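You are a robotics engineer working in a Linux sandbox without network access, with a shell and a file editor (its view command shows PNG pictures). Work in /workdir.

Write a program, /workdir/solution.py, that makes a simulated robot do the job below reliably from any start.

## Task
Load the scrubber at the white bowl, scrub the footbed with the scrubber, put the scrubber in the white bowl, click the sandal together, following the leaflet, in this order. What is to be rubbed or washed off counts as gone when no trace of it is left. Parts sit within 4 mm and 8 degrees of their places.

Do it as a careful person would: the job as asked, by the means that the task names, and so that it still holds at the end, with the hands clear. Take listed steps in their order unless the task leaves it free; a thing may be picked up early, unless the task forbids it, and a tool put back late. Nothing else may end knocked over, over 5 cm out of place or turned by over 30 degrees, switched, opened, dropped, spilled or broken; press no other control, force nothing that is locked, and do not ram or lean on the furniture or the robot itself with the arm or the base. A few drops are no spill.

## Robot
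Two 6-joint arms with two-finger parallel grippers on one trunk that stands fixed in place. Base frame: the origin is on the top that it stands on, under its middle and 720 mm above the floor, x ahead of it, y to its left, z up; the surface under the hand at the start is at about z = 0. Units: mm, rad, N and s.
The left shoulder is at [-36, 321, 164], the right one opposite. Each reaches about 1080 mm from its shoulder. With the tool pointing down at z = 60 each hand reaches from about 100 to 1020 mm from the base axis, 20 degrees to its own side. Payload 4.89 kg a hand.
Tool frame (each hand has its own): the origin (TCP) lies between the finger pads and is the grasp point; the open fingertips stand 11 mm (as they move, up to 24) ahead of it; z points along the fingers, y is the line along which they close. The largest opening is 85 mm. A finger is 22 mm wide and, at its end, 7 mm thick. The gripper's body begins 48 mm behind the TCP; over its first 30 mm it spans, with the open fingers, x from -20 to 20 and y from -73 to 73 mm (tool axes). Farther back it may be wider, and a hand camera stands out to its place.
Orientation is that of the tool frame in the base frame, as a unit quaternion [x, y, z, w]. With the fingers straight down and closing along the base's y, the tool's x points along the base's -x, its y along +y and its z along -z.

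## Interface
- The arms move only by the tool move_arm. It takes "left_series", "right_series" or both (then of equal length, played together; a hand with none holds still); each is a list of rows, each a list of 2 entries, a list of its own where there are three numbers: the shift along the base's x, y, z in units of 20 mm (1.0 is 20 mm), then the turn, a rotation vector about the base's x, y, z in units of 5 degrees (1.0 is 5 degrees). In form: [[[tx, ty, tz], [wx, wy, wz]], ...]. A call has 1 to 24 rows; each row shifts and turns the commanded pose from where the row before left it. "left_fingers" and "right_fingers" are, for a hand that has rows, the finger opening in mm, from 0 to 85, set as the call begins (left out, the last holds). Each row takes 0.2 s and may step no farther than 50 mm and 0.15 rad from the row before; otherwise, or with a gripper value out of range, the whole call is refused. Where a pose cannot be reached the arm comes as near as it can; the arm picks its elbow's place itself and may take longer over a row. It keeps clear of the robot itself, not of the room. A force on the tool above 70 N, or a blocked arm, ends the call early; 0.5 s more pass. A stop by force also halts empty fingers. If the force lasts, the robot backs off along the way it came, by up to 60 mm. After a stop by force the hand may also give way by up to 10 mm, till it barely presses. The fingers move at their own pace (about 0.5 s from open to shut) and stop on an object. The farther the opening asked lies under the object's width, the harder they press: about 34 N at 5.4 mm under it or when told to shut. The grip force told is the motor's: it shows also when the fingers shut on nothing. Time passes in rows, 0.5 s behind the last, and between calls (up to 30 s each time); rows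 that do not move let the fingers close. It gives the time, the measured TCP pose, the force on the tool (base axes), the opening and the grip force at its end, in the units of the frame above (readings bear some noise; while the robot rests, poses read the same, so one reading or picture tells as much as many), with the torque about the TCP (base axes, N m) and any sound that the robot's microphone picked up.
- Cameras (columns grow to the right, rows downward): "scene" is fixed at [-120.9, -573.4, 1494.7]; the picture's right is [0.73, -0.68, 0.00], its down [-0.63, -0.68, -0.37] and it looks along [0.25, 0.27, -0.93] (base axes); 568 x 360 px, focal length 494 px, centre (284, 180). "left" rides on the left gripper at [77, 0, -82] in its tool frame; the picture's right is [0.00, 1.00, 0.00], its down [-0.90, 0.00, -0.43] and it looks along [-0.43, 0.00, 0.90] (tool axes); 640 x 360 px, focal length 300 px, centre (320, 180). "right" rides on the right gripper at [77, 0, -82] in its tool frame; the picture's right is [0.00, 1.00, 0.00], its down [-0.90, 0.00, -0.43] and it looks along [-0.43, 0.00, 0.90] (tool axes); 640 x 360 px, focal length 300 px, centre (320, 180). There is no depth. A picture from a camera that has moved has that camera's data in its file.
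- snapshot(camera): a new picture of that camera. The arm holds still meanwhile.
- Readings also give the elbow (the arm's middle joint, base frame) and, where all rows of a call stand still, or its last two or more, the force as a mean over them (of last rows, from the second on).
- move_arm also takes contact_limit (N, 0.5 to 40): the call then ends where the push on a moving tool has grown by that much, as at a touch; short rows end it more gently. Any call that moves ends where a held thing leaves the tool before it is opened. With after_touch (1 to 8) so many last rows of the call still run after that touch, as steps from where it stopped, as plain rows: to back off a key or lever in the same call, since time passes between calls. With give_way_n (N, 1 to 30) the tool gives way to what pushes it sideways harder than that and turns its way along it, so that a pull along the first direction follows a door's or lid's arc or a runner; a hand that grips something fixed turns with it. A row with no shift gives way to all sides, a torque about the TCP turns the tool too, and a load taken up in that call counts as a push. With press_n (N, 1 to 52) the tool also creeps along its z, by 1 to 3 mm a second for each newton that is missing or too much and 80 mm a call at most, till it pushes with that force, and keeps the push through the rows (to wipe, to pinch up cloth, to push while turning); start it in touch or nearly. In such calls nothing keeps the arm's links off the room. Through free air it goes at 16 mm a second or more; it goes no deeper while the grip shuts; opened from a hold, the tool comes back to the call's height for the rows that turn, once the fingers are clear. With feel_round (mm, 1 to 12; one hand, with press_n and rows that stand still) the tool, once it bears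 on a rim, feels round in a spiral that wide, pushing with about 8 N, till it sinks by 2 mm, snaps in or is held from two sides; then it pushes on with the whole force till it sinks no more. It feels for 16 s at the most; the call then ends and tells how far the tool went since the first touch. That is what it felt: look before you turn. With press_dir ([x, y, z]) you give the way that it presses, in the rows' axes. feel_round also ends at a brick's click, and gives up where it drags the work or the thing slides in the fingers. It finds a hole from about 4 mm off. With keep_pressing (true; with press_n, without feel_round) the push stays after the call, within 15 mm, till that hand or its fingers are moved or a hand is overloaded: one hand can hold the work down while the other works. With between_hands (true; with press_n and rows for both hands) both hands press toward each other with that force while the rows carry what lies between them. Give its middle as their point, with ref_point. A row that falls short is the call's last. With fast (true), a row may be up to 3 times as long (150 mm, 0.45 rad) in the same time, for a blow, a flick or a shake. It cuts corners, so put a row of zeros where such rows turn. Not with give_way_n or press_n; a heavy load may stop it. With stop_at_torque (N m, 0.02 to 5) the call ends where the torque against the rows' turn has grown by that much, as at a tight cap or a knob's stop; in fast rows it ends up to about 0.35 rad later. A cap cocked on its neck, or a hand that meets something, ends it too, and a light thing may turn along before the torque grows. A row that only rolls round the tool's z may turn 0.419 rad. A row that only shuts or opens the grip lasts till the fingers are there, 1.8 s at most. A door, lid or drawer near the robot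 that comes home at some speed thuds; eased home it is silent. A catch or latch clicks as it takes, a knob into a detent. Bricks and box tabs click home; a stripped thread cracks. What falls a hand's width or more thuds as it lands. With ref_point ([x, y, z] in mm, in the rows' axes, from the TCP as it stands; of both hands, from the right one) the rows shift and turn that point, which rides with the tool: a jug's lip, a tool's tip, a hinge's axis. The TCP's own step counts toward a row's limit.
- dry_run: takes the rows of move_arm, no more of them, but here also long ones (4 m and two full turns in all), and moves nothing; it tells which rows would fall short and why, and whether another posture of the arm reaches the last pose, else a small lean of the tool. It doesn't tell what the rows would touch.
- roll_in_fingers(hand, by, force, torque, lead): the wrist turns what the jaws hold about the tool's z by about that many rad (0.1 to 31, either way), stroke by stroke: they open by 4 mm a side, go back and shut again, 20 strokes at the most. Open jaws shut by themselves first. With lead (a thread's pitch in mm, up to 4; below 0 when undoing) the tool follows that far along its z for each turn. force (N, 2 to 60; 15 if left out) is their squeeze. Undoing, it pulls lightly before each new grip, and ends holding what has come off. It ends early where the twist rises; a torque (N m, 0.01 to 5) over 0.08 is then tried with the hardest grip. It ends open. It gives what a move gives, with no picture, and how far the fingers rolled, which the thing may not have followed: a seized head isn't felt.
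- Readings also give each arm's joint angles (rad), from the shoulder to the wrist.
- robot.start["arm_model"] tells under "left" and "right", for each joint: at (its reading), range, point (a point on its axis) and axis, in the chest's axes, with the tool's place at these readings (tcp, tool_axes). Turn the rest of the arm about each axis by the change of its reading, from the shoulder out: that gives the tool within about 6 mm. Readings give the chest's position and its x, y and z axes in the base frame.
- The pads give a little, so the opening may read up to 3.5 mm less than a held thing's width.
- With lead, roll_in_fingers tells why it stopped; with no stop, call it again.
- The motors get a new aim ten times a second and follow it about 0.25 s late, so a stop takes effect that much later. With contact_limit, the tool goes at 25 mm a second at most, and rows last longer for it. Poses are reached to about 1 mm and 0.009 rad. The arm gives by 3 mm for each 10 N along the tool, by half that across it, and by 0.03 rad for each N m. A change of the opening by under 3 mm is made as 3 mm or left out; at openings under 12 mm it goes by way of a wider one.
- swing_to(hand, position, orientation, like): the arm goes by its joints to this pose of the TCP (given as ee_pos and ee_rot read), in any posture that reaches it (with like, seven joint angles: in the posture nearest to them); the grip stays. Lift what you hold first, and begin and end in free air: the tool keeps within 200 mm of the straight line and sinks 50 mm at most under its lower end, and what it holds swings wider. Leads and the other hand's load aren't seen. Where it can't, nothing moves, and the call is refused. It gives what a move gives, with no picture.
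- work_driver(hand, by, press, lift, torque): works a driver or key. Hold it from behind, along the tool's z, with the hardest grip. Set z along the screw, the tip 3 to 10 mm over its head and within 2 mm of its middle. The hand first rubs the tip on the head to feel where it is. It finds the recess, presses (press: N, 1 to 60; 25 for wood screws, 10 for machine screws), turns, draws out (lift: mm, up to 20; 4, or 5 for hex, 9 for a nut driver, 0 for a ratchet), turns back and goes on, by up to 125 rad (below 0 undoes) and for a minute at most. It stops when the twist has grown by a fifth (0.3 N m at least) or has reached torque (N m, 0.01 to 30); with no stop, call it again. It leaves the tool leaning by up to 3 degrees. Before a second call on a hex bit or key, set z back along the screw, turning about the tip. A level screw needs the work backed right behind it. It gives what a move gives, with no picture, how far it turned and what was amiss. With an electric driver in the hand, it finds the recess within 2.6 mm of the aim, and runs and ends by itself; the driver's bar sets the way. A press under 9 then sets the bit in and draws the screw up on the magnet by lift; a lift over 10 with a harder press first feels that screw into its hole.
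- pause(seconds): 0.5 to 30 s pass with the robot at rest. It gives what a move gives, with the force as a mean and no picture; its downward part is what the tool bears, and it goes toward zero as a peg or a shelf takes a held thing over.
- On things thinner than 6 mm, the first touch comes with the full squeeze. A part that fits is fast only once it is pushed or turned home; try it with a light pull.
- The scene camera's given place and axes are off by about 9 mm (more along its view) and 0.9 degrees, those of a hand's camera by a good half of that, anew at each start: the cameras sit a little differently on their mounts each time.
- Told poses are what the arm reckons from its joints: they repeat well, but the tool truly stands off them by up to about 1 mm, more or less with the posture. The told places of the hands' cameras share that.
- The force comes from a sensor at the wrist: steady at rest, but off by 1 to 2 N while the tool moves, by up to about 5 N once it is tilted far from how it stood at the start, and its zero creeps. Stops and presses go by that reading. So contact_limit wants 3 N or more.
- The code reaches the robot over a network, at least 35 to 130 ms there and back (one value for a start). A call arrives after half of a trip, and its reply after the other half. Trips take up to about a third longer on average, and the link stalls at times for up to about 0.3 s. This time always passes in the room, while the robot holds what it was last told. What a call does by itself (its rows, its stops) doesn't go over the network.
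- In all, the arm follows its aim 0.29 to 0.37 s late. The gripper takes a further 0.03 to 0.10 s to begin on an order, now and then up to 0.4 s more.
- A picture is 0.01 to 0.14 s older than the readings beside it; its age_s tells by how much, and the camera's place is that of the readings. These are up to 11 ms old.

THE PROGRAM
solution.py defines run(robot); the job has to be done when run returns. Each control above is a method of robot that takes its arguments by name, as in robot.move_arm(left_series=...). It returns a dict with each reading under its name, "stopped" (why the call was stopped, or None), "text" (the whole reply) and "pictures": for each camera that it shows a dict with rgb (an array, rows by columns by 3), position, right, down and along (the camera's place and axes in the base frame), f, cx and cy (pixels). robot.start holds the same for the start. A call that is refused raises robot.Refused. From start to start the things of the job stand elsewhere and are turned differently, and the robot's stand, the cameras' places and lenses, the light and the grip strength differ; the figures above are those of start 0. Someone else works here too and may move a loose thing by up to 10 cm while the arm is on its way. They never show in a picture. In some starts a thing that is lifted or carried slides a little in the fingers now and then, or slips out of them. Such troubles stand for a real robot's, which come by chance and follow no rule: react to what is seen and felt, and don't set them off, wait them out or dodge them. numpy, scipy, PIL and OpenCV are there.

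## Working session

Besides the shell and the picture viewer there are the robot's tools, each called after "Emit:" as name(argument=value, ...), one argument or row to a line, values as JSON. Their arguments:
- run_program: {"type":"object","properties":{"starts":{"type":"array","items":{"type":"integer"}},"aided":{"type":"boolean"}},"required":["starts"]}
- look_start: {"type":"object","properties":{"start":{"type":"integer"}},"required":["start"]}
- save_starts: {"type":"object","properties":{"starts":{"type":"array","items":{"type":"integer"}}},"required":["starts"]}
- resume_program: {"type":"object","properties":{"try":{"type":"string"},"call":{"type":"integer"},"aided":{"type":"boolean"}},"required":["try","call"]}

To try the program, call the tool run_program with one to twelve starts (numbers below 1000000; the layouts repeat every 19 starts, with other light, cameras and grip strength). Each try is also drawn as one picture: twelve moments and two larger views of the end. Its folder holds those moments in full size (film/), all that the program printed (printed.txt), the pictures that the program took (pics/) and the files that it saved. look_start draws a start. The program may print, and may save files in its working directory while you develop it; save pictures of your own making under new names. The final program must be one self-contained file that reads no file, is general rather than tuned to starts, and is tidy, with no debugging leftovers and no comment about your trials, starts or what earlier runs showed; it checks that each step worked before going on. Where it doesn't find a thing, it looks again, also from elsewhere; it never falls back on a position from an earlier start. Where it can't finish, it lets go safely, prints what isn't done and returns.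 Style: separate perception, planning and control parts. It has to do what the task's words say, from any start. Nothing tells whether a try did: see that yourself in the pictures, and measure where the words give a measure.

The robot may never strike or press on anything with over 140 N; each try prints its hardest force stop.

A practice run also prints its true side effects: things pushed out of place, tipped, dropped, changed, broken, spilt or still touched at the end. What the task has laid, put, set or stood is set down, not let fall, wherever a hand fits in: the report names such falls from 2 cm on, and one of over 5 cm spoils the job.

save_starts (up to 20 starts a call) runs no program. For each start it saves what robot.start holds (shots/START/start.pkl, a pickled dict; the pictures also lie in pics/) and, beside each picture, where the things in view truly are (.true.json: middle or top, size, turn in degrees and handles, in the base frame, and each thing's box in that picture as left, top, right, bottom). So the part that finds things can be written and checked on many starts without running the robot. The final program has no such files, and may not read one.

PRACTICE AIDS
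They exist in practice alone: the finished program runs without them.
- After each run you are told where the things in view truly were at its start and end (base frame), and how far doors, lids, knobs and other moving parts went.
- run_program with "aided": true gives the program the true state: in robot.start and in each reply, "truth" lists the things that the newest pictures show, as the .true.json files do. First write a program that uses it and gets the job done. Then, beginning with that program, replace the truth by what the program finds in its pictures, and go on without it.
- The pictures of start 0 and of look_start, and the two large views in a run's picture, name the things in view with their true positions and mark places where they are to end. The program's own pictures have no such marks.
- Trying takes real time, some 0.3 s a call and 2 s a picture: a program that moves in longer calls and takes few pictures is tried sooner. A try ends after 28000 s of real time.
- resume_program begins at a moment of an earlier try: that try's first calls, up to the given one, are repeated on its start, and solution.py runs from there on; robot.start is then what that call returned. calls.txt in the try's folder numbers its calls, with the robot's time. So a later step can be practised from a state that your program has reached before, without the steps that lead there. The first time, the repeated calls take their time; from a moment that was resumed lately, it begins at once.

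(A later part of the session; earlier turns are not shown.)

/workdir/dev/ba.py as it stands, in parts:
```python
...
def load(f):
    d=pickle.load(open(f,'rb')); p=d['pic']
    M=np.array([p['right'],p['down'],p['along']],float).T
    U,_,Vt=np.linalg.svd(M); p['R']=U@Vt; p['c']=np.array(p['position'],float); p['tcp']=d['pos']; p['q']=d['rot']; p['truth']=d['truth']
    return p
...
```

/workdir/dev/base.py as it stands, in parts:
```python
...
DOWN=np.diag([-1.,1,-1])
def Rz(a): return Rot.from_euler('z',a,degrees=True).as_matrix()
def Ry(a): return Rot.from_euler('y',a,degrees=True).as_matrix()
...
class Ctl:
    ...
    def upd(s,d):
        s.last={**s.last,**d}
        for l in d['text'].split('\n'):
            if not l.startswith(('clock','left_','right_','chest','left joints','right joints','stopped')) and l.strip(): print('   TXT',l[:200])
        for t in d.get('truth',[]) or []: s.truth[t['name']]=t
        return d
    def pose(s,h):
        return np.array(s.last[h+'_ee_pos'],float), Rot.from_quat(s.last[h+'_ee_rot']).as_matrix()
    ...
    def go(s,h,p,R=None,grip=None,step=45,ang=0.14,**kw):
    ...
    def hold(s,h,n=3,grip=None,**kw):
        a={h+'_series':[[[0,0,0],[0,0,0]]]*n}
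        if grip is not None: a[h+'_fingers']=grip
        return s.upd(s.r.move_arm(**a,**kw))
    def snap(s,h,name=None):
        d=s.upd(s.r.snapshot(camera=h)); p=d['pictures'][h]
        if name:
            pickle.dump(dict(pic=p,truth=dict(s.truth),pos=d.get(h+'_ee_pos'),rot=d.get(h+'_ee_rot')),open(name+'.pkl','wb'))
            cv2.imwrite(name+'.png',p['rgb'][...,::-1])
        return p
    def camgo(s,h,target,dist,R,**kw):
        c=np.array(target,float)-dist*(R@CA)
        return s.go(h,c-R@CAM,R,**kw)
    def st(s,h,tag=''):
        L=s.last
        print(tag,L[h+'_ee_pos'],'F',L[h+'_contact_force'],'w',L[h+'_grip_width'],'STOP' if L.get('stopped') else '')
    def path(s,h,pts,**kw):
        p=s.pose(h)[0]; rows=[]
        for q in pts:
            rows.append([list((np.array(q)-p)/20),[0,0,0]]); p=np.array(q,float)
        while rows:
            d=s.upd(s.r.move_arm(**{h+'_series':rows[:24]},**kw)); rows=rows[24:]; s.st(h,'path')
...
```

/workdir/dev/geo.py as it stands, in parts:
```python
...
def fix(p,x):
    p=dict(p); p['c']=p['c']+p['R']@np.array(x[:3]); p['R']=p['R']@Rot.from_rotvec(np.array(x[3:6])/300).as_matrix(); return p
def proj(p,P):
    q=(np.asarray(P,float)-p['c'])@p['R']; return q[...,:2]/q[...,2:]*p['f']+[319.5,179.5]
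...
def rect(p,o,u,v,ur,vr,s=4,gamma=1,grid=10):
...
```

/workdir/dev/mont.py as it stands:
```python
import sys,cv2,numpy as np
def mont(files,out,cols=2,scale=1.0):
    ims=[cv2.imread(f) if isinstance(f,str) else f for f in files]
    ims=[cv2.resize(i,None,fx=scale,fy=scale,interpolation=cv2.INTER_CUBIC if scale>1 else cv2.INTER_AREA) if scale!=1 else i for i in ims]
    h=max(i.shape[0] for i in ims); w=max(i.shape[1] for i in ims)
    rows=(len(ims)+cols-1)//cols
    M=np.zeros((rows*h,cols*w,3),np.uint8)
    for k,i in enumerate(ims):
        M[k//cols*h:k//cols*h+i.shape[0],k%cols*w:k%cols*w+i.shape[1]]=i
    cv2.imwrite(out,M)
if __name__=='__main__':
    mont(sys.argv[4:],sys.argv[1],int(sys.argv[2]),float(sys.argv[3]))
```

Emit:
run_program(
  starts=[3],
  aided=true,
)

```text
start 3: the program ran to its end; ended at 86 s after 61 calls; force stops 0; side effects: none; picture: runs/007_start3/film.png
truly, at the start (base frame, mm): scrubber middle [237.0, 172.0, 43.0], turned -71.0 degrees; footbed middle [267.0, -356.0, 22.0], turned -90.0 degrees; black sandal sole middle [221.0, -54.0, 15.0], turned -41.0 degrees; blue heel pad middle [422.0, -465.0, 14.0], turned -90.0 degrees; orange arch pad middle [359.0, -503.0, 13.0], turned -6.0 degrees; green ball pad middle [420.0, -390.0, 14.0], turned -90.0 degrees; wide strap middle [390.0, -235.0, 42.0], turned -90.0 degrees; narrow strap middle [390.0, -310.0, 33.0], turned -90.0 degrees; silver buckle middle [355.0, -422.0, 13.0], turned -49.0 degrees; green screw cap middle [620.0, -610.0, 165.0], turned -90.0 degrees; sandal leaflet middle [590.0, -390.0, 120.0], turned -90.0 degrees; cream brush cup middle [310.0, -570.0, 48.0], turned -90.0 degrees; shoe soap bottle middle [620.0, -610.0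, 85.0], turned -90.0 degrees; sponge middle [450.0, -610.0, 16.0]; blue screw cap middle [630.0, -720.0, 145.0], turned -90.0 degrees; white wipe middle [475.0, -91.0, 30.0], its own corners [[470.0, -13.0, 26.0], [408.0, -155.0, 2.0], [522.0, -179.0, 0.0], [494.0, -19.0, 24.0]], 58% lying open
truly, at the end (base frame, mm): scrubber middle [237.0, 172.0, 43.0], turned -71.0 degrees; white bowl middle [309.0, 303.0, 30.0], turned -98.0 degrees; footbed middle [268.0, -343.0, 22.0], turned -90.0 degrees; black sandal sole middle [221.0, -53.0, 15.0], turned -41.0 degrees; blue heel pad middle [166.0, 1.0, 22.0], turned -23.0 degrees; orange arch pad middle [359.0, -497.0, 11.0], turned -9.0 degrees; green ball pad middle [262.0, -88.0, 16.0], turned -41.0 degrees; wide strap middle [391.0, -221.0, 42.0], turned -90.0 degrees; narrow strap middle [391.0, -296.0, 33.0], turned -90.0 degrees; silver buckle middle [356.0, -411.0, 13.0], turned -49.0 degrees; pale blue toothbrush middle [415.0, 91.0, 7.0], turned 95.0 degrees; white wipe middle [475.0, -91.0, 30.0], its own corners [[470.0, -13.0, 26.0], [408.0, -155.0, 2.0], [522.0, -179.0, 0.0], [494.0, -19.0, 24.0]], 58% lying open; yellow tape roll middle [480.0, -48.0, 15.0], turned -50.0 degrees; yellow hand brush middle [520.0, 62.0, 12.0], turned -73.0 degrees; steel pump dish middle [630.0, 242.0, 95.0], slid to -0.0 (shut 0.0, open 6.0); sandal board middle [336.0, -341.0, 11.0], turned -90.0 degrees
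truly, parts that move: steel pump dish slides from 0 (shut) to 6 (open) mm: -0 at the start, -0 to -0 on the way, -0 at the end
   TXT taken
tip85 [330.4, -179.6, 40.6] F [-0.7, -0.7, 1.8] w 85.1 
tip60 [330.8, -180.3, 27.0] F [0.3, 0.2, 0.7] w 60.4 
tip40 [329.1, -179.8, 30.4] F [0.0, -0.2, 0.5] w 40.5 
tip25 [330.5, -179.9, 31.8] F [0.3, 0.1, 0.4] w 25.3 
tip0 [330.2, -180.0, 24.1] F [0.7, 0.2, 0.0] w 0.0 
green ball pad [421.6, -376.7, 32.4] F [0.3, 0.8, 0.2] w 32.9 
   TXT taken
   TXT taken
 lim4 [262.4, -88.9, 45.7] F [0.7, 0.2, 1.2] w 0.0 STOP
   rest [262.4, -88.9, 45.7] F [0.7, 0.0, 0.5] w 0.0 
 lim10 [262.4, -88.9, 45.7] F [0.6, 0.4, 0.9] w 0.0 STOP
   rest [262.4, -88.9, 45.7] F [0.6, 0.1, 1.1] w 0.0 
 lim20 [262.4, -88.9, 45.7] F [0.5, 0.1, 1.5] w 0.0 STOP
   rest [262.4, -88.9, 45.7] F [0.1, 0.1, 1.5] w 0.0 
 lim30 [262.4, -88.8, 45.6] F [0.4, 0.3, 2.1] w 0.0 STOP
   rest [262.4, -88.9, 45.7] F [0.3, 0.2, 1.8] w 0.0 
   TXT taken
{'name': 'green ball pad', 'centre': [262.0, -88.0, 16.0], 'size': [34.0, 54.0, 12.0], 'yaw': -41.0, 'tilt': 0, 'foot_top_z': [10.0, 22.0]} {'name': 'black sandal sole', 'centre': [221.0, -53.0, 15.0], 'size': [257.0, 116.0, 30.0], 'yaw': -41.0, 'tilt': 0, 'foot_top_z': [0.0, 30.0]}
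blue heel pad [423.1, -450.9, 31.8] F [-0.3, 0.3, 0.4] w 36.5 
   TXT taken
   TXT taken
 lim4 [165.4, -0.2, 41.1] F [0.0, 0.0, 1.5] w 35.1 STOP
   rest [165.5, -0.2, 41.3] F [0.0, 0.0, 1.2] w 35.1 
 lim10 [165.4, -0.2, 41.1] F [0.3, 0.4, 2.1] w 35.1 STOP
   rest [165.4, -0.2, 41.1] F [0.4, 0.3, 2.3] w 35.1 
 lim20 [165.9, 0.5, 39.6] F [1.2, 0.6, 3.7] w 34.8 STOP
   rest [165.9, 0.4, 39.8] F [0.8, 0.2, 4.0] w 34.8 
 lim30 [166.1, 0.5, 39.8] F [0.2, 0.1, 2.6] w 34.8 STOP
   rest [166.0, 0.5, 39.8] F [0.5, -0.1, 2.9] w 34.8 
   TXT taken
{'name': 'blue heel pad', 'centre': [166.0, 1.0, 22.0], 'size': [38.0, 36.0, 12.0], 'yaw': -23.0, 'tilt': 21, 'foot_top_z': [9.0, 35.0]} {'name': 'black sandal sole', 'centre': [221.0, -53.0, 15.0], 'size': [257.0, 116.0, 30.0], 'yaw': -41.0, 'tilt': 0, 'foot_top_z': [0.0, 30.0]}
```

```bash
cd /workdir/runs/007_start3; python3 /workdir/dev/mont.py /workdir/v/a.png 3 1 gree_held.png gree_hover.png gree_done.png blue_held.png blue_hover.png blue_done.png
```

```text
(no output)
```

View /workdir/v/a.png

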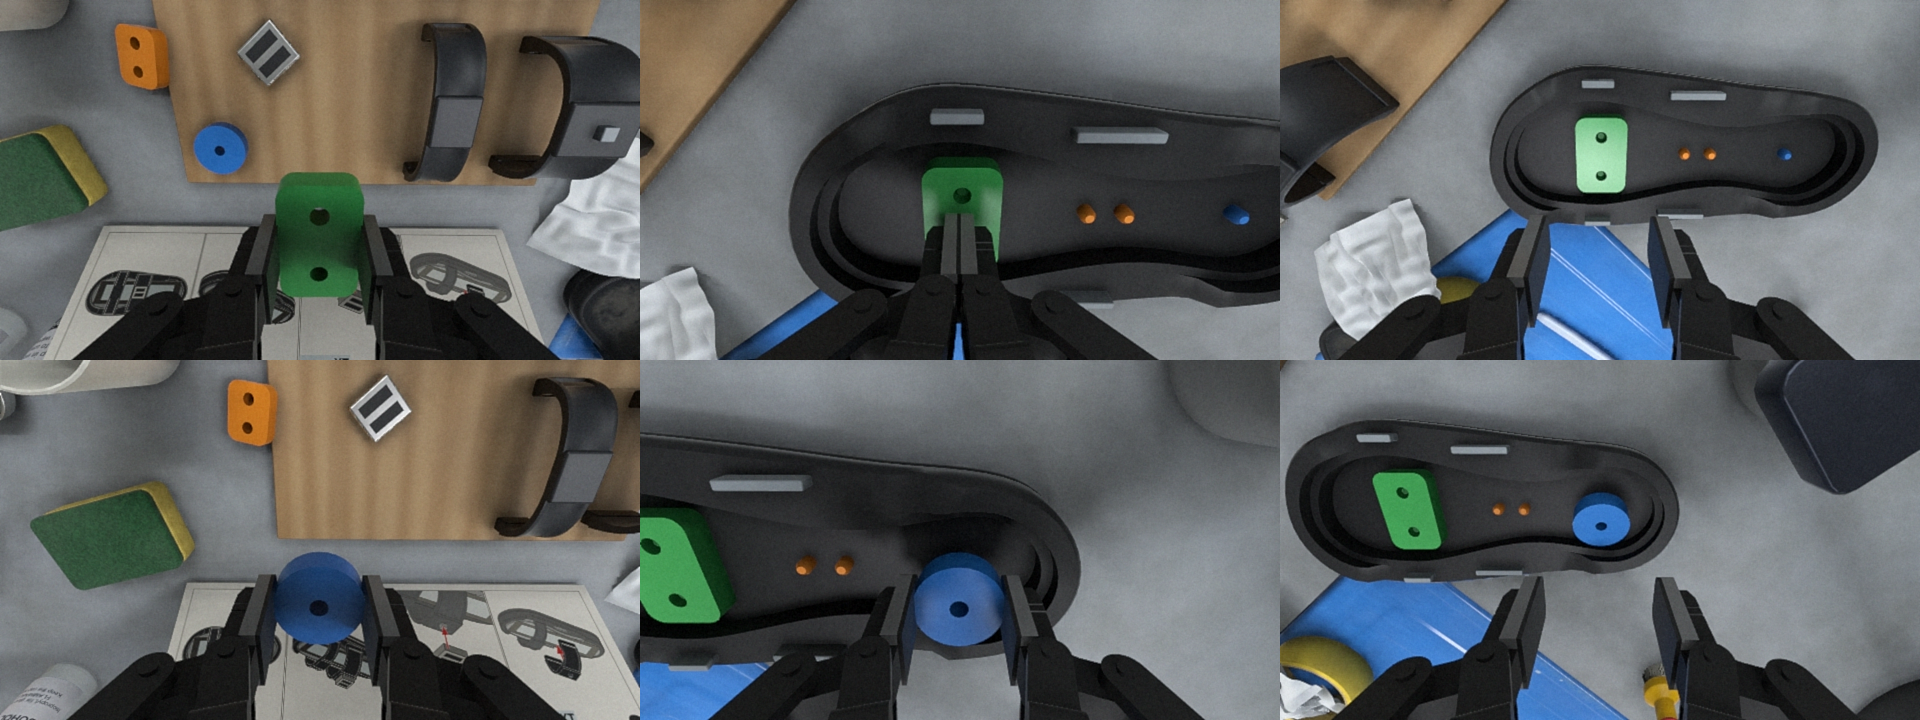

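```bash
cd /workdir; python3 - <<'E'
s=open('dev/base.py').read()
s=s.replace("""        for l in d['text'].split('\\n'):
""","""        open('log.txt','a').write(d['text']+'\\n----\\n')
        for l in d['text'].split('\\n'):
""").replace("'stopped')) and","'taken')) and").replace("l[:200]","l[:140]")
open('dev/base.py','w').write(s)
E
cat > solution.py <<'E'
import sys,os,re
sys.path.insert(0,'/workdir/dev')
from base import *
def run(robot):
    c=Ctl(robot); h='right'
    c.go('left',[330,250,350])
    c.go(h,[330,-180,300]); c.snap(h)
    def sole():
        t=c.truth['black sandal sole']; R=Rz(t['yaw']); return np.array([*t['centre'][:2],0])+R@[-0.4,1.2,0],t['yaw']
    def put(name,sx,zg,zs,w,dy=0,N=(5,10,15,25)):
        t=c.truth[name]; p=np.array(t['centre']); R=Rz((t['yaw']+90+90)%180-90)@DOWN
        c.go(h,[p[0],p[1],130],R,grip=w+16); c.go(h,[p[0],p[1],zg+10]); c.go(h,[p[0],p[1],zg],step=5); c.hold(h,2,grip=0); c.st(h,name)
        c.go(h,[p[0],p[1],150]); c.st(h,'up')
        o,yaw=sole(); q=o+Rz(yaw)@[sx,dy,0]; R=Rz(yaw+90)@DOWN
        c.go(h,[q[0],q[1],150],R); c.st(h,'over'); c.go(h,[q[0],q[1],zs+18]); c.st(h,'down'); c.go(h,[q[0],q[1],zs+18],R); c.snap(h,name[:4]+'_hover')
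        d=c.go(h,[q[0],q[1],zs-8],contact_limit=3,step=2); c.st(h,' touch')
        for n in N:
            c.hold(h,8,press_n=n); c.st(h,f'   press{n}')
        c.hold(h,3,grip=w+8); c.go(h,[q[0],q[1],130]); c.snap(h,name[:4]+'_done'); print(c.truth[name]['centre'],c.truth[name]['tilt'],c.truth['black sandal sole']['centre'])
    put('green ball pad',54,32,34,34)
    put('blue heel pad',-76,32,34,38)
    put('narrow strap',56,66,80,28)
    put('wide strap',-4,76,90,42)
    put('silver buckle',-4,32,106,32)
E
```

```text
(no output)
```

Emit:
run_program(
  starts=[3],
  aided=true,
)

```text
start 3: the program ran to its end; ended at 146 s after 88 calls; force stops 0; side effects: none; picture: runs/008_start3/film.png
truly, at the start (base frame, mm): scrubber middle [237.0, 172.0, 43.0], turned -71.0 degrees; footbed middle [267.0, -356.0, 22.0], turned -90.0 degrees; black sandal sole middle [221.0, -54.0, 15.0], turned -41.0 degrees; blue heel pad middle [422.0, -465.0, 14.0], turned -90.0 degrees; orange arch pad middle [359.0, -503.0, 13.0], turned -6.0 degrees; green ball pad middle [420.0, -390.0, 14.0], turned -90.0 degrees; wide strap middle [390.0, -235.0, 42.0], turned -90.0 degrees; narrow strap middle [390.0, -310.0, 33.0], turned -90.0 degrees; silver buckle middle [355.0, -422.0, 13.0], turned -49.0 degrees; green screw cap middle [620.0, -610.0, 165.0], turned -90.0 degrees; sandal leaflet middle [590.0, -390.0, 120.0], turned -90.0 degrees; cream brush cup middle [310.0, -570.0, 48.0], turned -90.0 degrees; shoe soap bottle middle [620.0, -610.0, 85.0], turned -90.0 degrees; sponge middle [450.0, -610.0, 16.0]; blue screw cap middle [630.0, -720.0, 145.0], turned -90.0 degrees; white wipe middle [475.0, -91.0, 30.0], its own corners [[470.0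, -13.0, 26.0], [408.0, -155.0, 2.0], [522.0, -179.0, 0.0], [494.0, -19.0, 24.0]], 58% lying open
truly, at the end (base frame, mm): footbed middle [267.0, -356.0, 22.0], turned -90.0 degrees; black sandal sole middle [222.0, -51.0, 15.0], turned -41.0 degrees; blue heel pad middle [164.0, -1.0, 16.0], turned -25.0 degrees; orange arch pad middle [359.0, -503.0, 13.0], turned -6.0 degrees; green ball pad middle [263.0, -86.0, 16.0], turned -41.0 degrees; wide strap middle [220.0, -46.0, 64.0], turned -39.0 degrees; narrow strap middle [264.0, -88.0, 47.0], turned -41.0 degrees; silver buckle middle [220.0, -46.0, 98.0], turned -41.0 degrees; pale blue toothbrush middle [415.0, 91.0, 7.0], turned 95.0 degrees; white wipe middle [475.0, -91.0, 30.0], its own corners [[470.0, -13.0, 26.0], [408.0, -155.0, 2.0], [522.0, -179.0, 0.0], [494.0, -19.0, 24.0]], 58% lying open; yellow tape roll middle [480.0, -48.0, 15.0], turned -50.0 degrees; yellow hand brush middle [520.0, 62.0, 12.0], turned -73.0 degrees; sandal board middle [335.0, -355.0, 11.0], turned -90.0 degrees; steel pump dish middle [630.0, 242.0, 95.0], slid to -0.0 (shut 0.0, open 6.0); steel pump collar middle [630.0, 242.0, 48.0], turned -81.0 degrees; cotton swab middle [568.0, 389.0, 27.0], turned -74.0 degrees
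truly, parts that move: steel pump dish slides from 0 (shut) to 6 (open) mm: -0 at the start, -0 to -0 on the way, -0 at the end
 -2.3, 41.2] F [-0.1, 0.2, 0.3] w 35.1 STOP
   press5 [164.4, -1.9, 40.4] F [-0.8, -2.0, 4.6] w 35.1 
   press10 [164.4, -2.0, 34.4] F [-0.9, -1.9, 9.0] w 35.1 
   press15 [164.5, -1.8, 34.4] F [-1.6, -3.2, 14.7] w 35.1 
   press25 [164.6, -1.6, 34.4] F [-3.3, -5.1, 23.6] w 35.1 
[164.0, -1.0, 16.0] 0 [221.0, -52.0, 15.0]
narrow strap [389.8, -309.8, 67.4] F [-0.8, 0.5, 3.5] w 18.8 
up [389.6, -309.8, 148.1] F [0.5, 0.2, -0.3] w 18.8 
over [263.3, -87.8, 150.2] F [0.4, 0.3, -0.3] w 18.8 
down [264.2, -88.4, 98.2] F [0.2, 0.5, 0.1] w 26.0 
   TXT stopped in row 7 (right hand): the force on the tool changed by as much as was asked; the commanded pose now lies on the row's line, as far 
 touch [263.4, -87.9, 88.2] F [-0.3, -0.3, 0.2] w 27.9 STOP
   press5 [263.2, -87.5, 85.7] F [-0.3, -0.6, 0.2] w 27.9 
   press10 [263.4, -87.6, 81.8] F [-2.6, -2.3, 11.4] w 27.9 
   press15 [263.5, -87.5, 81.7] F [-3.5, -2.8, 14.5] w 27.9 
   TXT heard: snap
   press25 [263.4, -87.9, 80.9] F [-5.2, -5.9, 25.8] w 27.9 
[264.0, -88.0, 47.0] 0 [222.0, -51.0, 15.0]
wide strap [389.5, -235.2, 77.9] F [-1.7, 0.0, 5.8] w 28.3 
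up [389.5, -234.8, 147.1] F [0.4, 0.5, -0.9] w 28.3 
over [219.5, -47.1, 150.4] F [0.4, -0.2, -0.4] w 28.3 
down [219.7, -47.2, 108.0] F [0.5, 0.2, -0.1] w 41.6 
   TXT stopped in row 7 (right hand): the force on the tool changed by as much as was asked; the commanded pose now lies on the row's line, as far 
 touch [219.7, -47.3, 99.1] F [0.4, 0.5, 0.8] w 41.6 STOP
   press5 [220.0, -47.0, 98.8] F [-0.1, -0.1, 3.2] w 41.6 
   press10 [220.1, -47.1, 98.7] F [0.5, 1.4, 8.1] w 41.6 
   press15 [220.4, -46.6, 98.8] F [-0.7, 0.7, 13.3] w 41.6 
   press25 [220.7, -46.4, 98.6] F [-2.6, -1.8, 27.1] w 41.6 
[221.0, -46.0, 64.0] 0 [222.0, -51.0, 15.0]
silver buckle [355.3, -423.1, 31.8] F [0.7, 0.1, 0.2] w 31.9 
up [354.2, -421.2, 150.0] F [0.6, 0.7, -0.3] w 31.9 
over [218.9, -47.4, 150.3] F [0.2, 0.2, 0.1] w 31.9 
down [220.5, -46.8, 123.7] F [0.3, 0.7, -0.4] w 31.9 
   TXT stopped in row 4 (right hand): the force on the tool changed by as much as was asked; the commanded pose now lies on the row's line, as far 
 touch [219.4, -46.9, 121.4] F [1.3, 0.6, 0.7] w 31.9 STOP
   press5 [219.3, -47.0, 118.0] F [0.2, 1.0, 4.5] w 31.9 
   press10 [219.2, -46.8, 117.7] F [0.3, 1.6, 10.4] w 31.9 
   press15 [219.4, -46.5, 117.6] F [0.1, 0.7, 13.5] w 31.9 
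   TXT heard: snap
   press25 [219.7, -46.3, 116.7] F [-3.6, -0.3, 23.8] w 31.9 
[220.0, -46.0, 98.0] 0 [222.0, -51.0, 15.0]
```

```bash
cd /workdir/runs/008_start3; head -24 printed.txt; python3 /workdir/dev/mont.py /workdir/v/a.png 3 1 narr_hover.png narr_done.png wide_hover.png wide_done.png silv_hover.png silv_done.png
```

```text
green ball pad [420.6, -390.2, 31.6] F [0.7, 0.4, 0.4] w 32.9 
up [419.7, -389.8, 149.6] F [0.0, 0.4, 0.0] w 32.9 
over [262.1, -88.0, 150.3] F [0.7, 0.1, -0.1] w 32.9 
down [261.7, -88.9, 52.3] F [0.0, 0.2, -0.1] w 32.9 
   TXT stopped in row 9 (right hand): the force on the tool changed by as much as was asked; the commanded pose now lies on the row's line, as far 
 touch [262.7, -87.7, 39.6] F [-0.2, 0.0, 0.2] w 32.9 STOP
   press5 [262.8, -87.6, 33.3] F [-1.6, -0.9, 6.9] w 32.9 
   press10 [262.8, -87.6, 33.3] F [-2.3, -1.5, 9.3] w 32.9 
   press15 [262.8, -87.6, 33.3] F [-3.2, -2.6, 14.8] w 32.9 
   press25 [262.8, -87.7, 33.3] F [-5.4, -4.1, 23.1] w 32.9 
[262.0, -88.0, 16.0] 0 [221.0, -53.0, 15.0]
blue heel pad [421.9, -465.2, 32.7] F [0.4, 0.0, 0.8] w 36.5 
up [421.5, -465.1, 149.2] F [0.2, 0.8, -0.5] w 36.5 
over [165.0, -1.8, 150.7] F [0.3, 0.0, 0.6] w 35.1 
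down [164.3, -2.3, 51.7] F [0.2, 0.3, 0.0] w 35.1 
   TXT stopped in row 8 (right hand): the force on the tool changed by as much as was asked; the commanded pose now lies on the row's line, as far 
 touch [164.3, -2.3, 41.2] F [-0.1, 0.2, 0.3] w 35.1 STOP
   press5 [164.4, -1.9, 40.4] F [-0.8, -2.0, 4.6] w 35.1 
   press10 [164.4, -2.0, 34.4] F [-0.9, -1.9, 9.0] w 35.1 
   press15 [164.5, -1.8, 34.4] F [-1.6, -3.2, 14.7] w 35.1 
   press25 [164.6, -1.6, 34.4] F [-3.3, -5.1, 23.6] w 35.1 
[164.0, -1.0, 16.0] 0 [221.0, -52.0, 15.0]
narrow strap [389.8, -309.8, 67.4] F [-0.8, 0.5, 3.5] w 18.8 
up [389.6, -309.8, 148.1] F [0.5, 0.2, -0.3] w 18.8 
```

View /workdir/v/a.png

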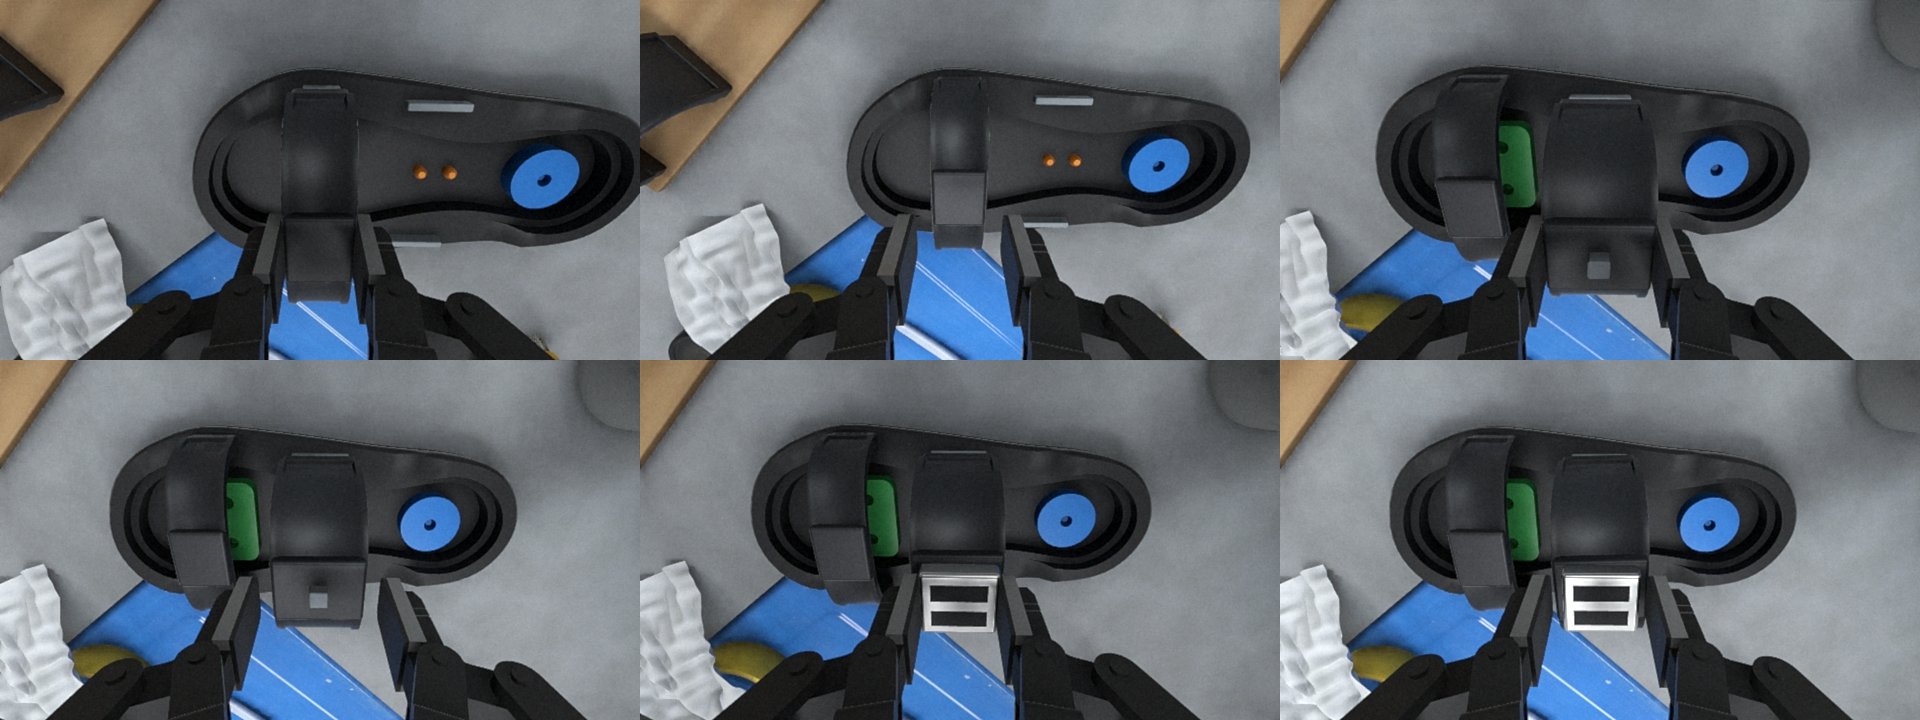

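```bash
cd /workdir; cat > solution.py <<'E'
import sys,os,re
sys.path.insert(0,'/workdir/dev')
from base import *
def run(robot):
    c=Ctl(robot); h='right'
    c.go(h,[390,-300,300]); c.snap(h)
    c.go('left',[330,50,250]); c.camgo('left',[390,-235,70],230,Rz(-80)@Ry(-50)@DOWN)
    t=c.truth['wide strap']; p=np.array(t['centre'])
    for k,(zg,g) in enumerate(((76,0),(76,36),(80,0),(70,0),(84,0),(62,0))):
        t=c.truth['wide strap']; p=np.array(t['centre'])
        c.go(h,[p[0],p[1],130],DOWN,grip=56); c.go(h,[p[0],p[1],zg+10]); c.go(h,[p[0],p[1],zg],step=5); c.st(h,f'at {zg} {g}'); c.hold(h,2,grip=g); c.st(h,'   grasp')
        if k in (0,2,3): c.snap(h,f'r{k}'); c.snap('left',f'l{k}')
        c.go(h,[p[0],p[1],zg+60]); c.st(h,'   up'); c.go(h,[p[0],p[1],zg+3]); c.st(h,'   down');  c.snap(h); print('  ',c.truth['wide strap']['centre'],c.truth['wide strap']['tilt'])
        c.hold(h,3,grip=56); c.go(h,[p[0],p[1],130]); c.snap(h)
E
```

```text
(no output)
```

Emit:
run_program(
  starts=[9],
  aided=true,
)

```text
start 9: the program ran to its end; ended at 68 s after 70 calls; force stops 1, the hardest at 70 N; side effects: none; picture: runs/009_start9/film.png
truly, at the start (base frame, mm): scrubber middle [247.0, 142.0, 43.0], turned -92.0 degrees; white bowl middle [252.0, 289.0, 30.0], turned -171.0 degrees; footbed middle [267.0, -356.0, 22.0], turned -90.0 degrees; black sandal sole middle [216.0, -106.0, 15.0], turned 9.0 degrees; blue heel pad middle [433.0, -511.0, 11.0], turned 47.0 degrees; orange arch pad middle [355.0, -479.0, 14.0], turned 170.0 degrees; green ball pad middle [420.0, -390.0, 14.0], turned -90.0 degrees; wide strap middle [390.0, -235.0, 42.0], turned -90.0 degrees; narrow strap middle [390.0, -310.0, 33.0], turned -90.0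 degrees; silver buckle middle [353.0, -420.0, 13.0], turned -16.0 degrees; white wipe middle [475.0, -91.0, 30.0], its own corners [[470.0, -13.0, 26.0], [408.0, -155.0, 2.0], [522.0, -179.0, 0.0], [494.0, -19.0, 24.0]], 58% lying open; yellow tape roll middle [480.0, -48.0, 15.0], turned -50.0 degrees; horsehair polish brush middle [300.0, -880.0, 19.0], turned -78.0 degrees; yellow hand brush middle [520.0, 62.0, 12.0], turned -73.0 degrees; steel dish for used swabs middle [300.0, -700.0, 9.0], turned -2.0 degrees; black left sandal middle [642.0, -18.0, 40.0], turned 45.0 degrees
truly, at the end (base frame, mm): white bowl middle [252.0, 289.0, 30.0], turned -171.0 degrees; footbed middle [267.0, -355.0, 22.0], turned -90.0 degrees; black sandal sole middle [216.0, -106.0, 15.0], turned 9.0 degrees; blue heel pad middle [433.0, -510.0, 11.0], turned 46.0 degrees; orange arch pad middle [355.0, -479.0, 14.0], turned 170.0 degrees; green ball pad middle [420.0, -390.0, 14.0], turned -90.0 degrees; wide strap middle [366.0, -256.0, 42.0], turned -90.0 degrees; narrow strap middle [391.0, -310.0, 33.0], turned -90.0 degrees; silver buckle middle [353.0, -420.0, 13.0], turned -16.0 degrees; white wipe middle [475.0, -91.0, 30.0], its own corners [[470.0, -13.0, 26.0], [408.0, -155.0, 2.0], [522.0, -179.0, 0.0], [494.0, -19.0, 24.0]], 58% lying open; sandal board middle [335.0, -355.0, 11.0], turned -90.0 degrees; yellow tape roll middle [480.0, -48.0, 15.0], turned -50.0 degrees; sandal leaflet middle [590.0, -390.0, 120.0], turned -90.0 degrees; yellow hand brush middle [520.0, 62.0, 12.0], turned -73.0 degrees; pale blue toothbrush middle [415.0, 91.0, 7.0], turned 95.0 degrees; black left sandal middle [642.0, -18.0, 40.0], turned 45.0 degrees
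ar: 1, the hardest at 70 N
   TXT stops so far: 1, the hardest at 70 N
   TXT stops so far: 1, the hardest at 70 N
   TXT stops so far: 1, the hardest at 70 N
   TXT stops so far: 1, the hardest at 70 N
at 80 0 [368.6, -256.4, 79.5] F [0.1, 0.4, 0.2] w 56.4 
   TXT stops so far: 1, the hardest at 70 N
   grasp [368.6, -256.2, 81.9] F [-2.1, 0.0, 6.1] w 30.0 
   TXT stops so far: 1, the hardest at 70 N
   up [368.4, -256.3, 137.5] F [0.0, 0.3, -0.2] w 29.6 
   TXT stops so far: 1, the hardest at 70 N
   down [370.0, -255.9, 84.0] F [-0.2, 0.1, 0.5] w 29.6 
   [369.0, -256.0, 44.0] 0
   TXT stops so far: 1, the hardest at 70 N
   TXT stops so far: 1, the hardest at 70 N
   TXT stops so far: 1, the hardest at 70 N
   TXT stops so far: 1, the hardest at 70 N
   TXT stops so far: 1, the hardest at 70 N
at 70 0 [369.4, -255.6, 70.5] F [-0.3, 0.3, 0.6] w 56.0 
   TXT stops so far: 1, the hardest at 70 N
   grasp [369.1, -255.9, 72.6] F [-1.4, 0.1, 6.5] w 29.6 
   TXT stops so far: 1, the hardest at 70 N
   up [368.7, -255.7, 127.9] F [-0.1, 0.6, -0.8] w 29.6 
   TXT stops so far: 1, the hardest at 70 N
   down [368.4, -256.5, 72.9] F [0.1, 0.0, 0.2] w 29.6 
   [368.0, -257.0, 43.0] 0
   TXT stops so far: 1, the hardest at 70 N
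   TXT stops so far: 1, the hardest at 70 N
   TXT stops so far: 1, the hardest at 70 N
   TXT stops so far: 1, the hardest at 70 N
   TXT stops so far: 1, the hardest at 70 N
at 84 0 [368.8, -256.1, 84.8] F [-0.1, 0.3, 0.6] w 56.0 
   TXT stops so far: 1, the hardest at 70 N
   grasp [369.0, -256.0, 85.7] F [-0.8, 0.1, 4.1] w 30.0 
   TXT stops so far: 1, the hardest at 70 N
   up [367.3, -256.4, 142.2] F [-0.2, 0.5, -0.4] w 30.0 
   TXT stops so far: 1, the hardest at 70 N
   down [367.8, -256.1, 87.1] F [-0.3, -0.1, 0.3] w 30.0 
   [367.0, -256.0, 44.0] 0
   TXT stops so far: 1, the hardest at 70 N
   TXT stops so far: 1, the hardest at 70 N
   TXT stops so far: 1, the hardest at 70 N
   TXT stops so far: 1, the hardest at 70 N
   TXT stops so far: 1, the hardest at 70 N
at 62 0 [367.3, -256.0, 62.7] F [-0.1, 0.5, 3.3] w 56.4 
   TXT stops so far: 1, the hardest at 70 N
   grasp [367.1, -256.1, 63.2] F [-1.8, 0.9, 6.5] w 29.2 
   TXT stops so far: 1, the hardest at 70 N
   up [366.9, -255.8, 120.4] F [-0.4, 0.0, -0.4] w 29.2 
   TXT stops so far: 1, the hardest at 70 N
   down [367.0, -256.4, 65.7] F [0.1, 0.2, 0.0] w 29.2 
   [366.0, -256.0, 45.0] 0
   TXT stops so far: 1, the hardest at 70 N
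   TXT stops so far: 1, the hardest at 70 N
```

```bash
cd /workdir/runs/009_start9; sed -i "s/'taken')) and/'taken','stops so')) and/" /workdir/dev/base.py; grep -v "stops so" printed.txt | head -14;  python3 /workdir/dev/mont.py /workdir/v/a.png 3 1 r0.png r2.png r3.png l0.png l2.png l3.png
```

```text
at 76 0 [390.2, -235.2, 77.0] F [-0.5, -1.0, 8.5] w 57.6 
   grasp [390.6, -234.9, 78.5] F [-4.4, -0.7, 14.2] w 0.0 
   TXT stopped in row 2 (right hand): the held thing left the tool; the commanded pose is now the measured one
   up [389.3, -234.5, 131.7] F [-0.2, 0.2, 0.2] w 0.0 STOP
   TXT stopped in row 2 (right hand): the force on the tool passed its limit at 70 N (the readings are from after the stop); the commanded pose is 
   down [390.0, -234.3, 94.0] F [-0.3, 0.4, 1.5] w 0.0 STOP
   [369.0, -256.0, 42.0] 0
at 76 36 [368.4, -256.4, 75.5] F [-0.2, 0.2, 0.4] w 56.8 
   grasp [368.6, -256.2, 76.2] F [-0.8, 0.5, 2.3] w 38.0 
   up [369.3, -255.5, 135.9] F [-0.2, 0.5, -0.6] w 37.6 
   down [369.0, -256.5, 78.6] F [-0.2, -0.1, 0.2] w 37.6 
   [368.0, -256.0, 45.0] 0
at 80 0 [368.6, -256.4, 79.5] F [0.1, 0.4, 0.2] w 56.4 
   grasp [368.6, -256.2, 81.9] F [-2.1, 0.0, 6.1] w 30.0 
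```

View /workdir/v/a.png

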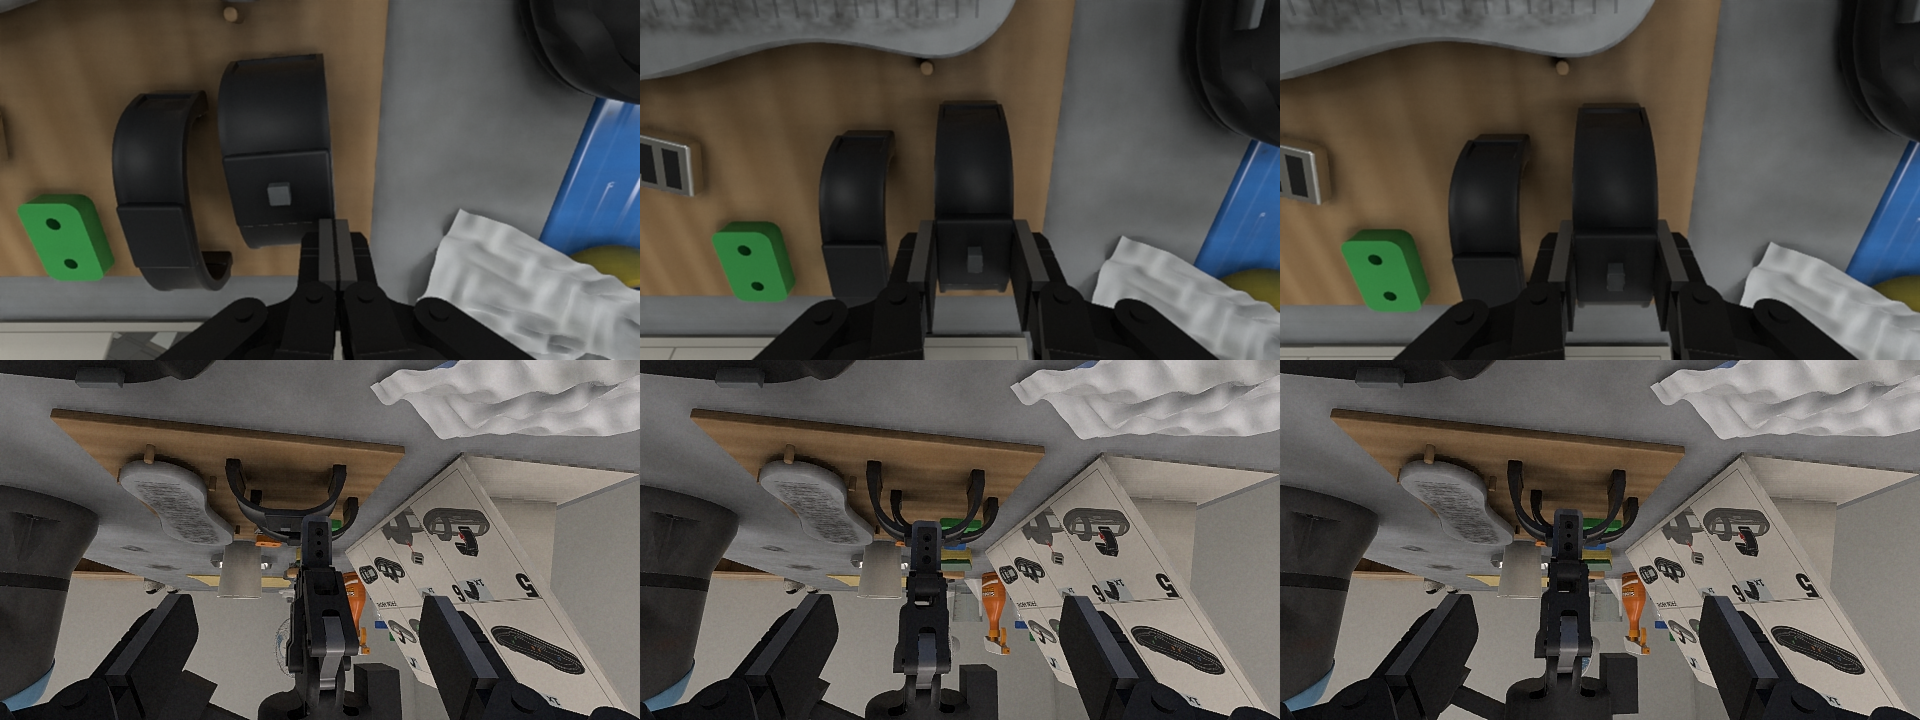

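```bash
cd /workdir/runs/004_start3; python3 - <<'E'
import sys; sys.path.insert(0,'/workdir/dev')
from geo import *; from mont import mont
x=[-0.19,1.11,-0.67,-2.12,0.94,-2.6]
V=[fix(load(f'cal{k}.pkl'),x) for k in range(12)]
for p in V: print(p['c'].round(),proj(p,[[267,-240,25],[267,-470,25]]).round().tolist())
a=[rect(V[k],[267,-356,26],[0,-1,0],[1,0,0],(-130,130),(-55,55),3,1) for k in (0,1,6,9)]
mont(a,'/workdir/v/a.png',2)
E
cd /workdir; cat > solution.py <<'E'
import sys,os,re
sys.path.insert(0,'/workdir/dev')
from base import *
def run(robot):
    c=Ctl(robot); h='left'
    c.go('right',[380,-350,450]); c.go('right',[220,-260,650]); c.go('right',[120,-220,700])
    def sole():
        t=c.truth['black sandal sole']; R=Rz(t['yaw']); return np.array([*t['centre'][:2],0])+R@[-0.4,1.2,0],t['yaw']
    def err(q,R):
        p,Q=c.pose(h); return (p-q).round(1).tolist(),np.degrees(Rot.from_matrix(Q@R.T).as_rotvec()).round(1).tolist()
    c.go(h,[280,-300,250]); k=0
    f=np.array(c.truth['footbed']['centre'])
    for dist,yaw,tilt in [(200,0,5),(200,0,30),(200,-90,25),(220,-45,10),(200,90,10),(200,45,25),(200,0,45)]:
        c.camgo(h,f,dist,Rz(yaw)@Ry(25.46-tilt)@DOWN); c.snap(h,f'fb{k}'); k+=1
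    R=Rz(90)@DOWN; g=f+[0,20,0]
    c.go(h,[g[0],g[1],120],R,grip=80); c.go(h,[g[0],g[1],50]); c.go(h,[g[0],g[1],35],step=5); c.st(h,'at'); c.hold(h,2,grip=0); c.st(h,'grasp'); c.snap(h,'g0')
    c.go(h,[g[0],g[1],130]); c.snap(h,'g1'); c.st(h,'up')
    o,yaw=sole(); q=o+Rz(yaw)@[-20,0,0]; R=Rz(yaw+180)@DOWN if yaw+180<100 else Rz(yaw-180)@DOWN
    c.go(h,[q[0],q[1],130],Rz(-40)@DOWN); c.go(h,[q[0],q[1],130],Rz(-150)@DOWN); c.go(h,[q[0],q[1],130],R); q[2]=56
    for i in range(8):
        c.go(h,q,R); print(err(q,R),c.last['left_grip_width'])
    c.snap(h,'g2')
    for n in (3,3,8,15,22,30):
        c.hold(h,6,press_n=n); c.st(h,f'   press{n}')
    c.hold(h,3,grip=80); c.go(h,[q[0],q[1],130]); c.snap(h,'g3'); print(c.truth['footbed'],c.truth['black sandal sole'])
    c.go(h,[q[0],q[1],250]); c.go(h,[330,200,350],Rz(-100)@DOWN); h='right'; c.go(h,[220,-260,650]); c.go(h,[390,-280,300]); c.snap(h)
    def put(name,sx,zg,zs,w,d,N=(5,10,15,25)):
        t=c.truth[name]; p=np.array(t['centre']); R=Rz((t['yaw']+90+90)%180-90)@DOWN
        c.go(h,[p[0],p[1],130],R,grip=w+16); c.go(h,[p[0],p[1],zg+10]); c.go(h,[p[0],p[1],zg],step=5); c.hold(h,2,grip=w-7); c.st(h,name)
        c.go(h,[p[0],p[1],150]); c.st(h,'up')
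        o,yaw=sole(); q=o+Rz(yaw)@[sx+d[0],d[1],0]; R=Rz(yaw+90)@DOWN
        c.go(h,[q[0],q[1],150],R)
        for dz in (40,30,22,16,12):
            c.go(h,[q[0],q[1],zs+dz],R); c.st(h,'down')
        c.hold(h,6,press_n=4); c.st(h,' touch')
        c.hold(h,6,press_n=25,feel_round=3); c.st(h,' feel')
        c.hold(h,3,grip=w+8); c.go(h,[q[0],q[1],160]); c.snap(h,name[:4]+'_done'); print(c.truth[name]['centre'],c.truth[name]['tilt'],c.truth['black sandal sole']['centre'])
    put('narrow strap',56,66,80,28,(0,2))
    put('wide strap',-4,76,90,42,(1.5,-1.5))
    put('silver buckle',-4,32,116,32,(1.5,1.5))
E
```

```text
[ 272. -350.  246.] [[485.0, 30.0], [135.0, 26.0]]
[ 381. -350.  341.] [[425.0, 69.0], [206.0, 67.0]]
[ 304. -377.  247.] [[477.0, 141.0], [247.0, -154.0]]
[ 380. -409.  247.] [[444.0, 244.0], [516.0, -77.0]]
[ 381. -299.  271.] [[456.0, 251.0], [461.0, -31.0]]
[ 458. -377.  247.] [[355.0, 295.0], [579.0, 140.0]]
[ 252. -429.  195.] [[483.0, 155.0], [211.0, -201.0]]
[ 303. -303.  246.] [[355.0, -98.0], [139.0, 165.0]]
[ 381. -271.  248.] [[139.0, -20.0], [199.0, 266.0]]
[ 381. -196.  195.] [[94.0, -2.0], [211.0, 247.0]]
[ 239. -380.  222.] [[584.0, -47.0], [148.0, -52.0]]
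[ 275. -200.  283.] [[269.0, 27.0], [-32.0, 23.0]]
```

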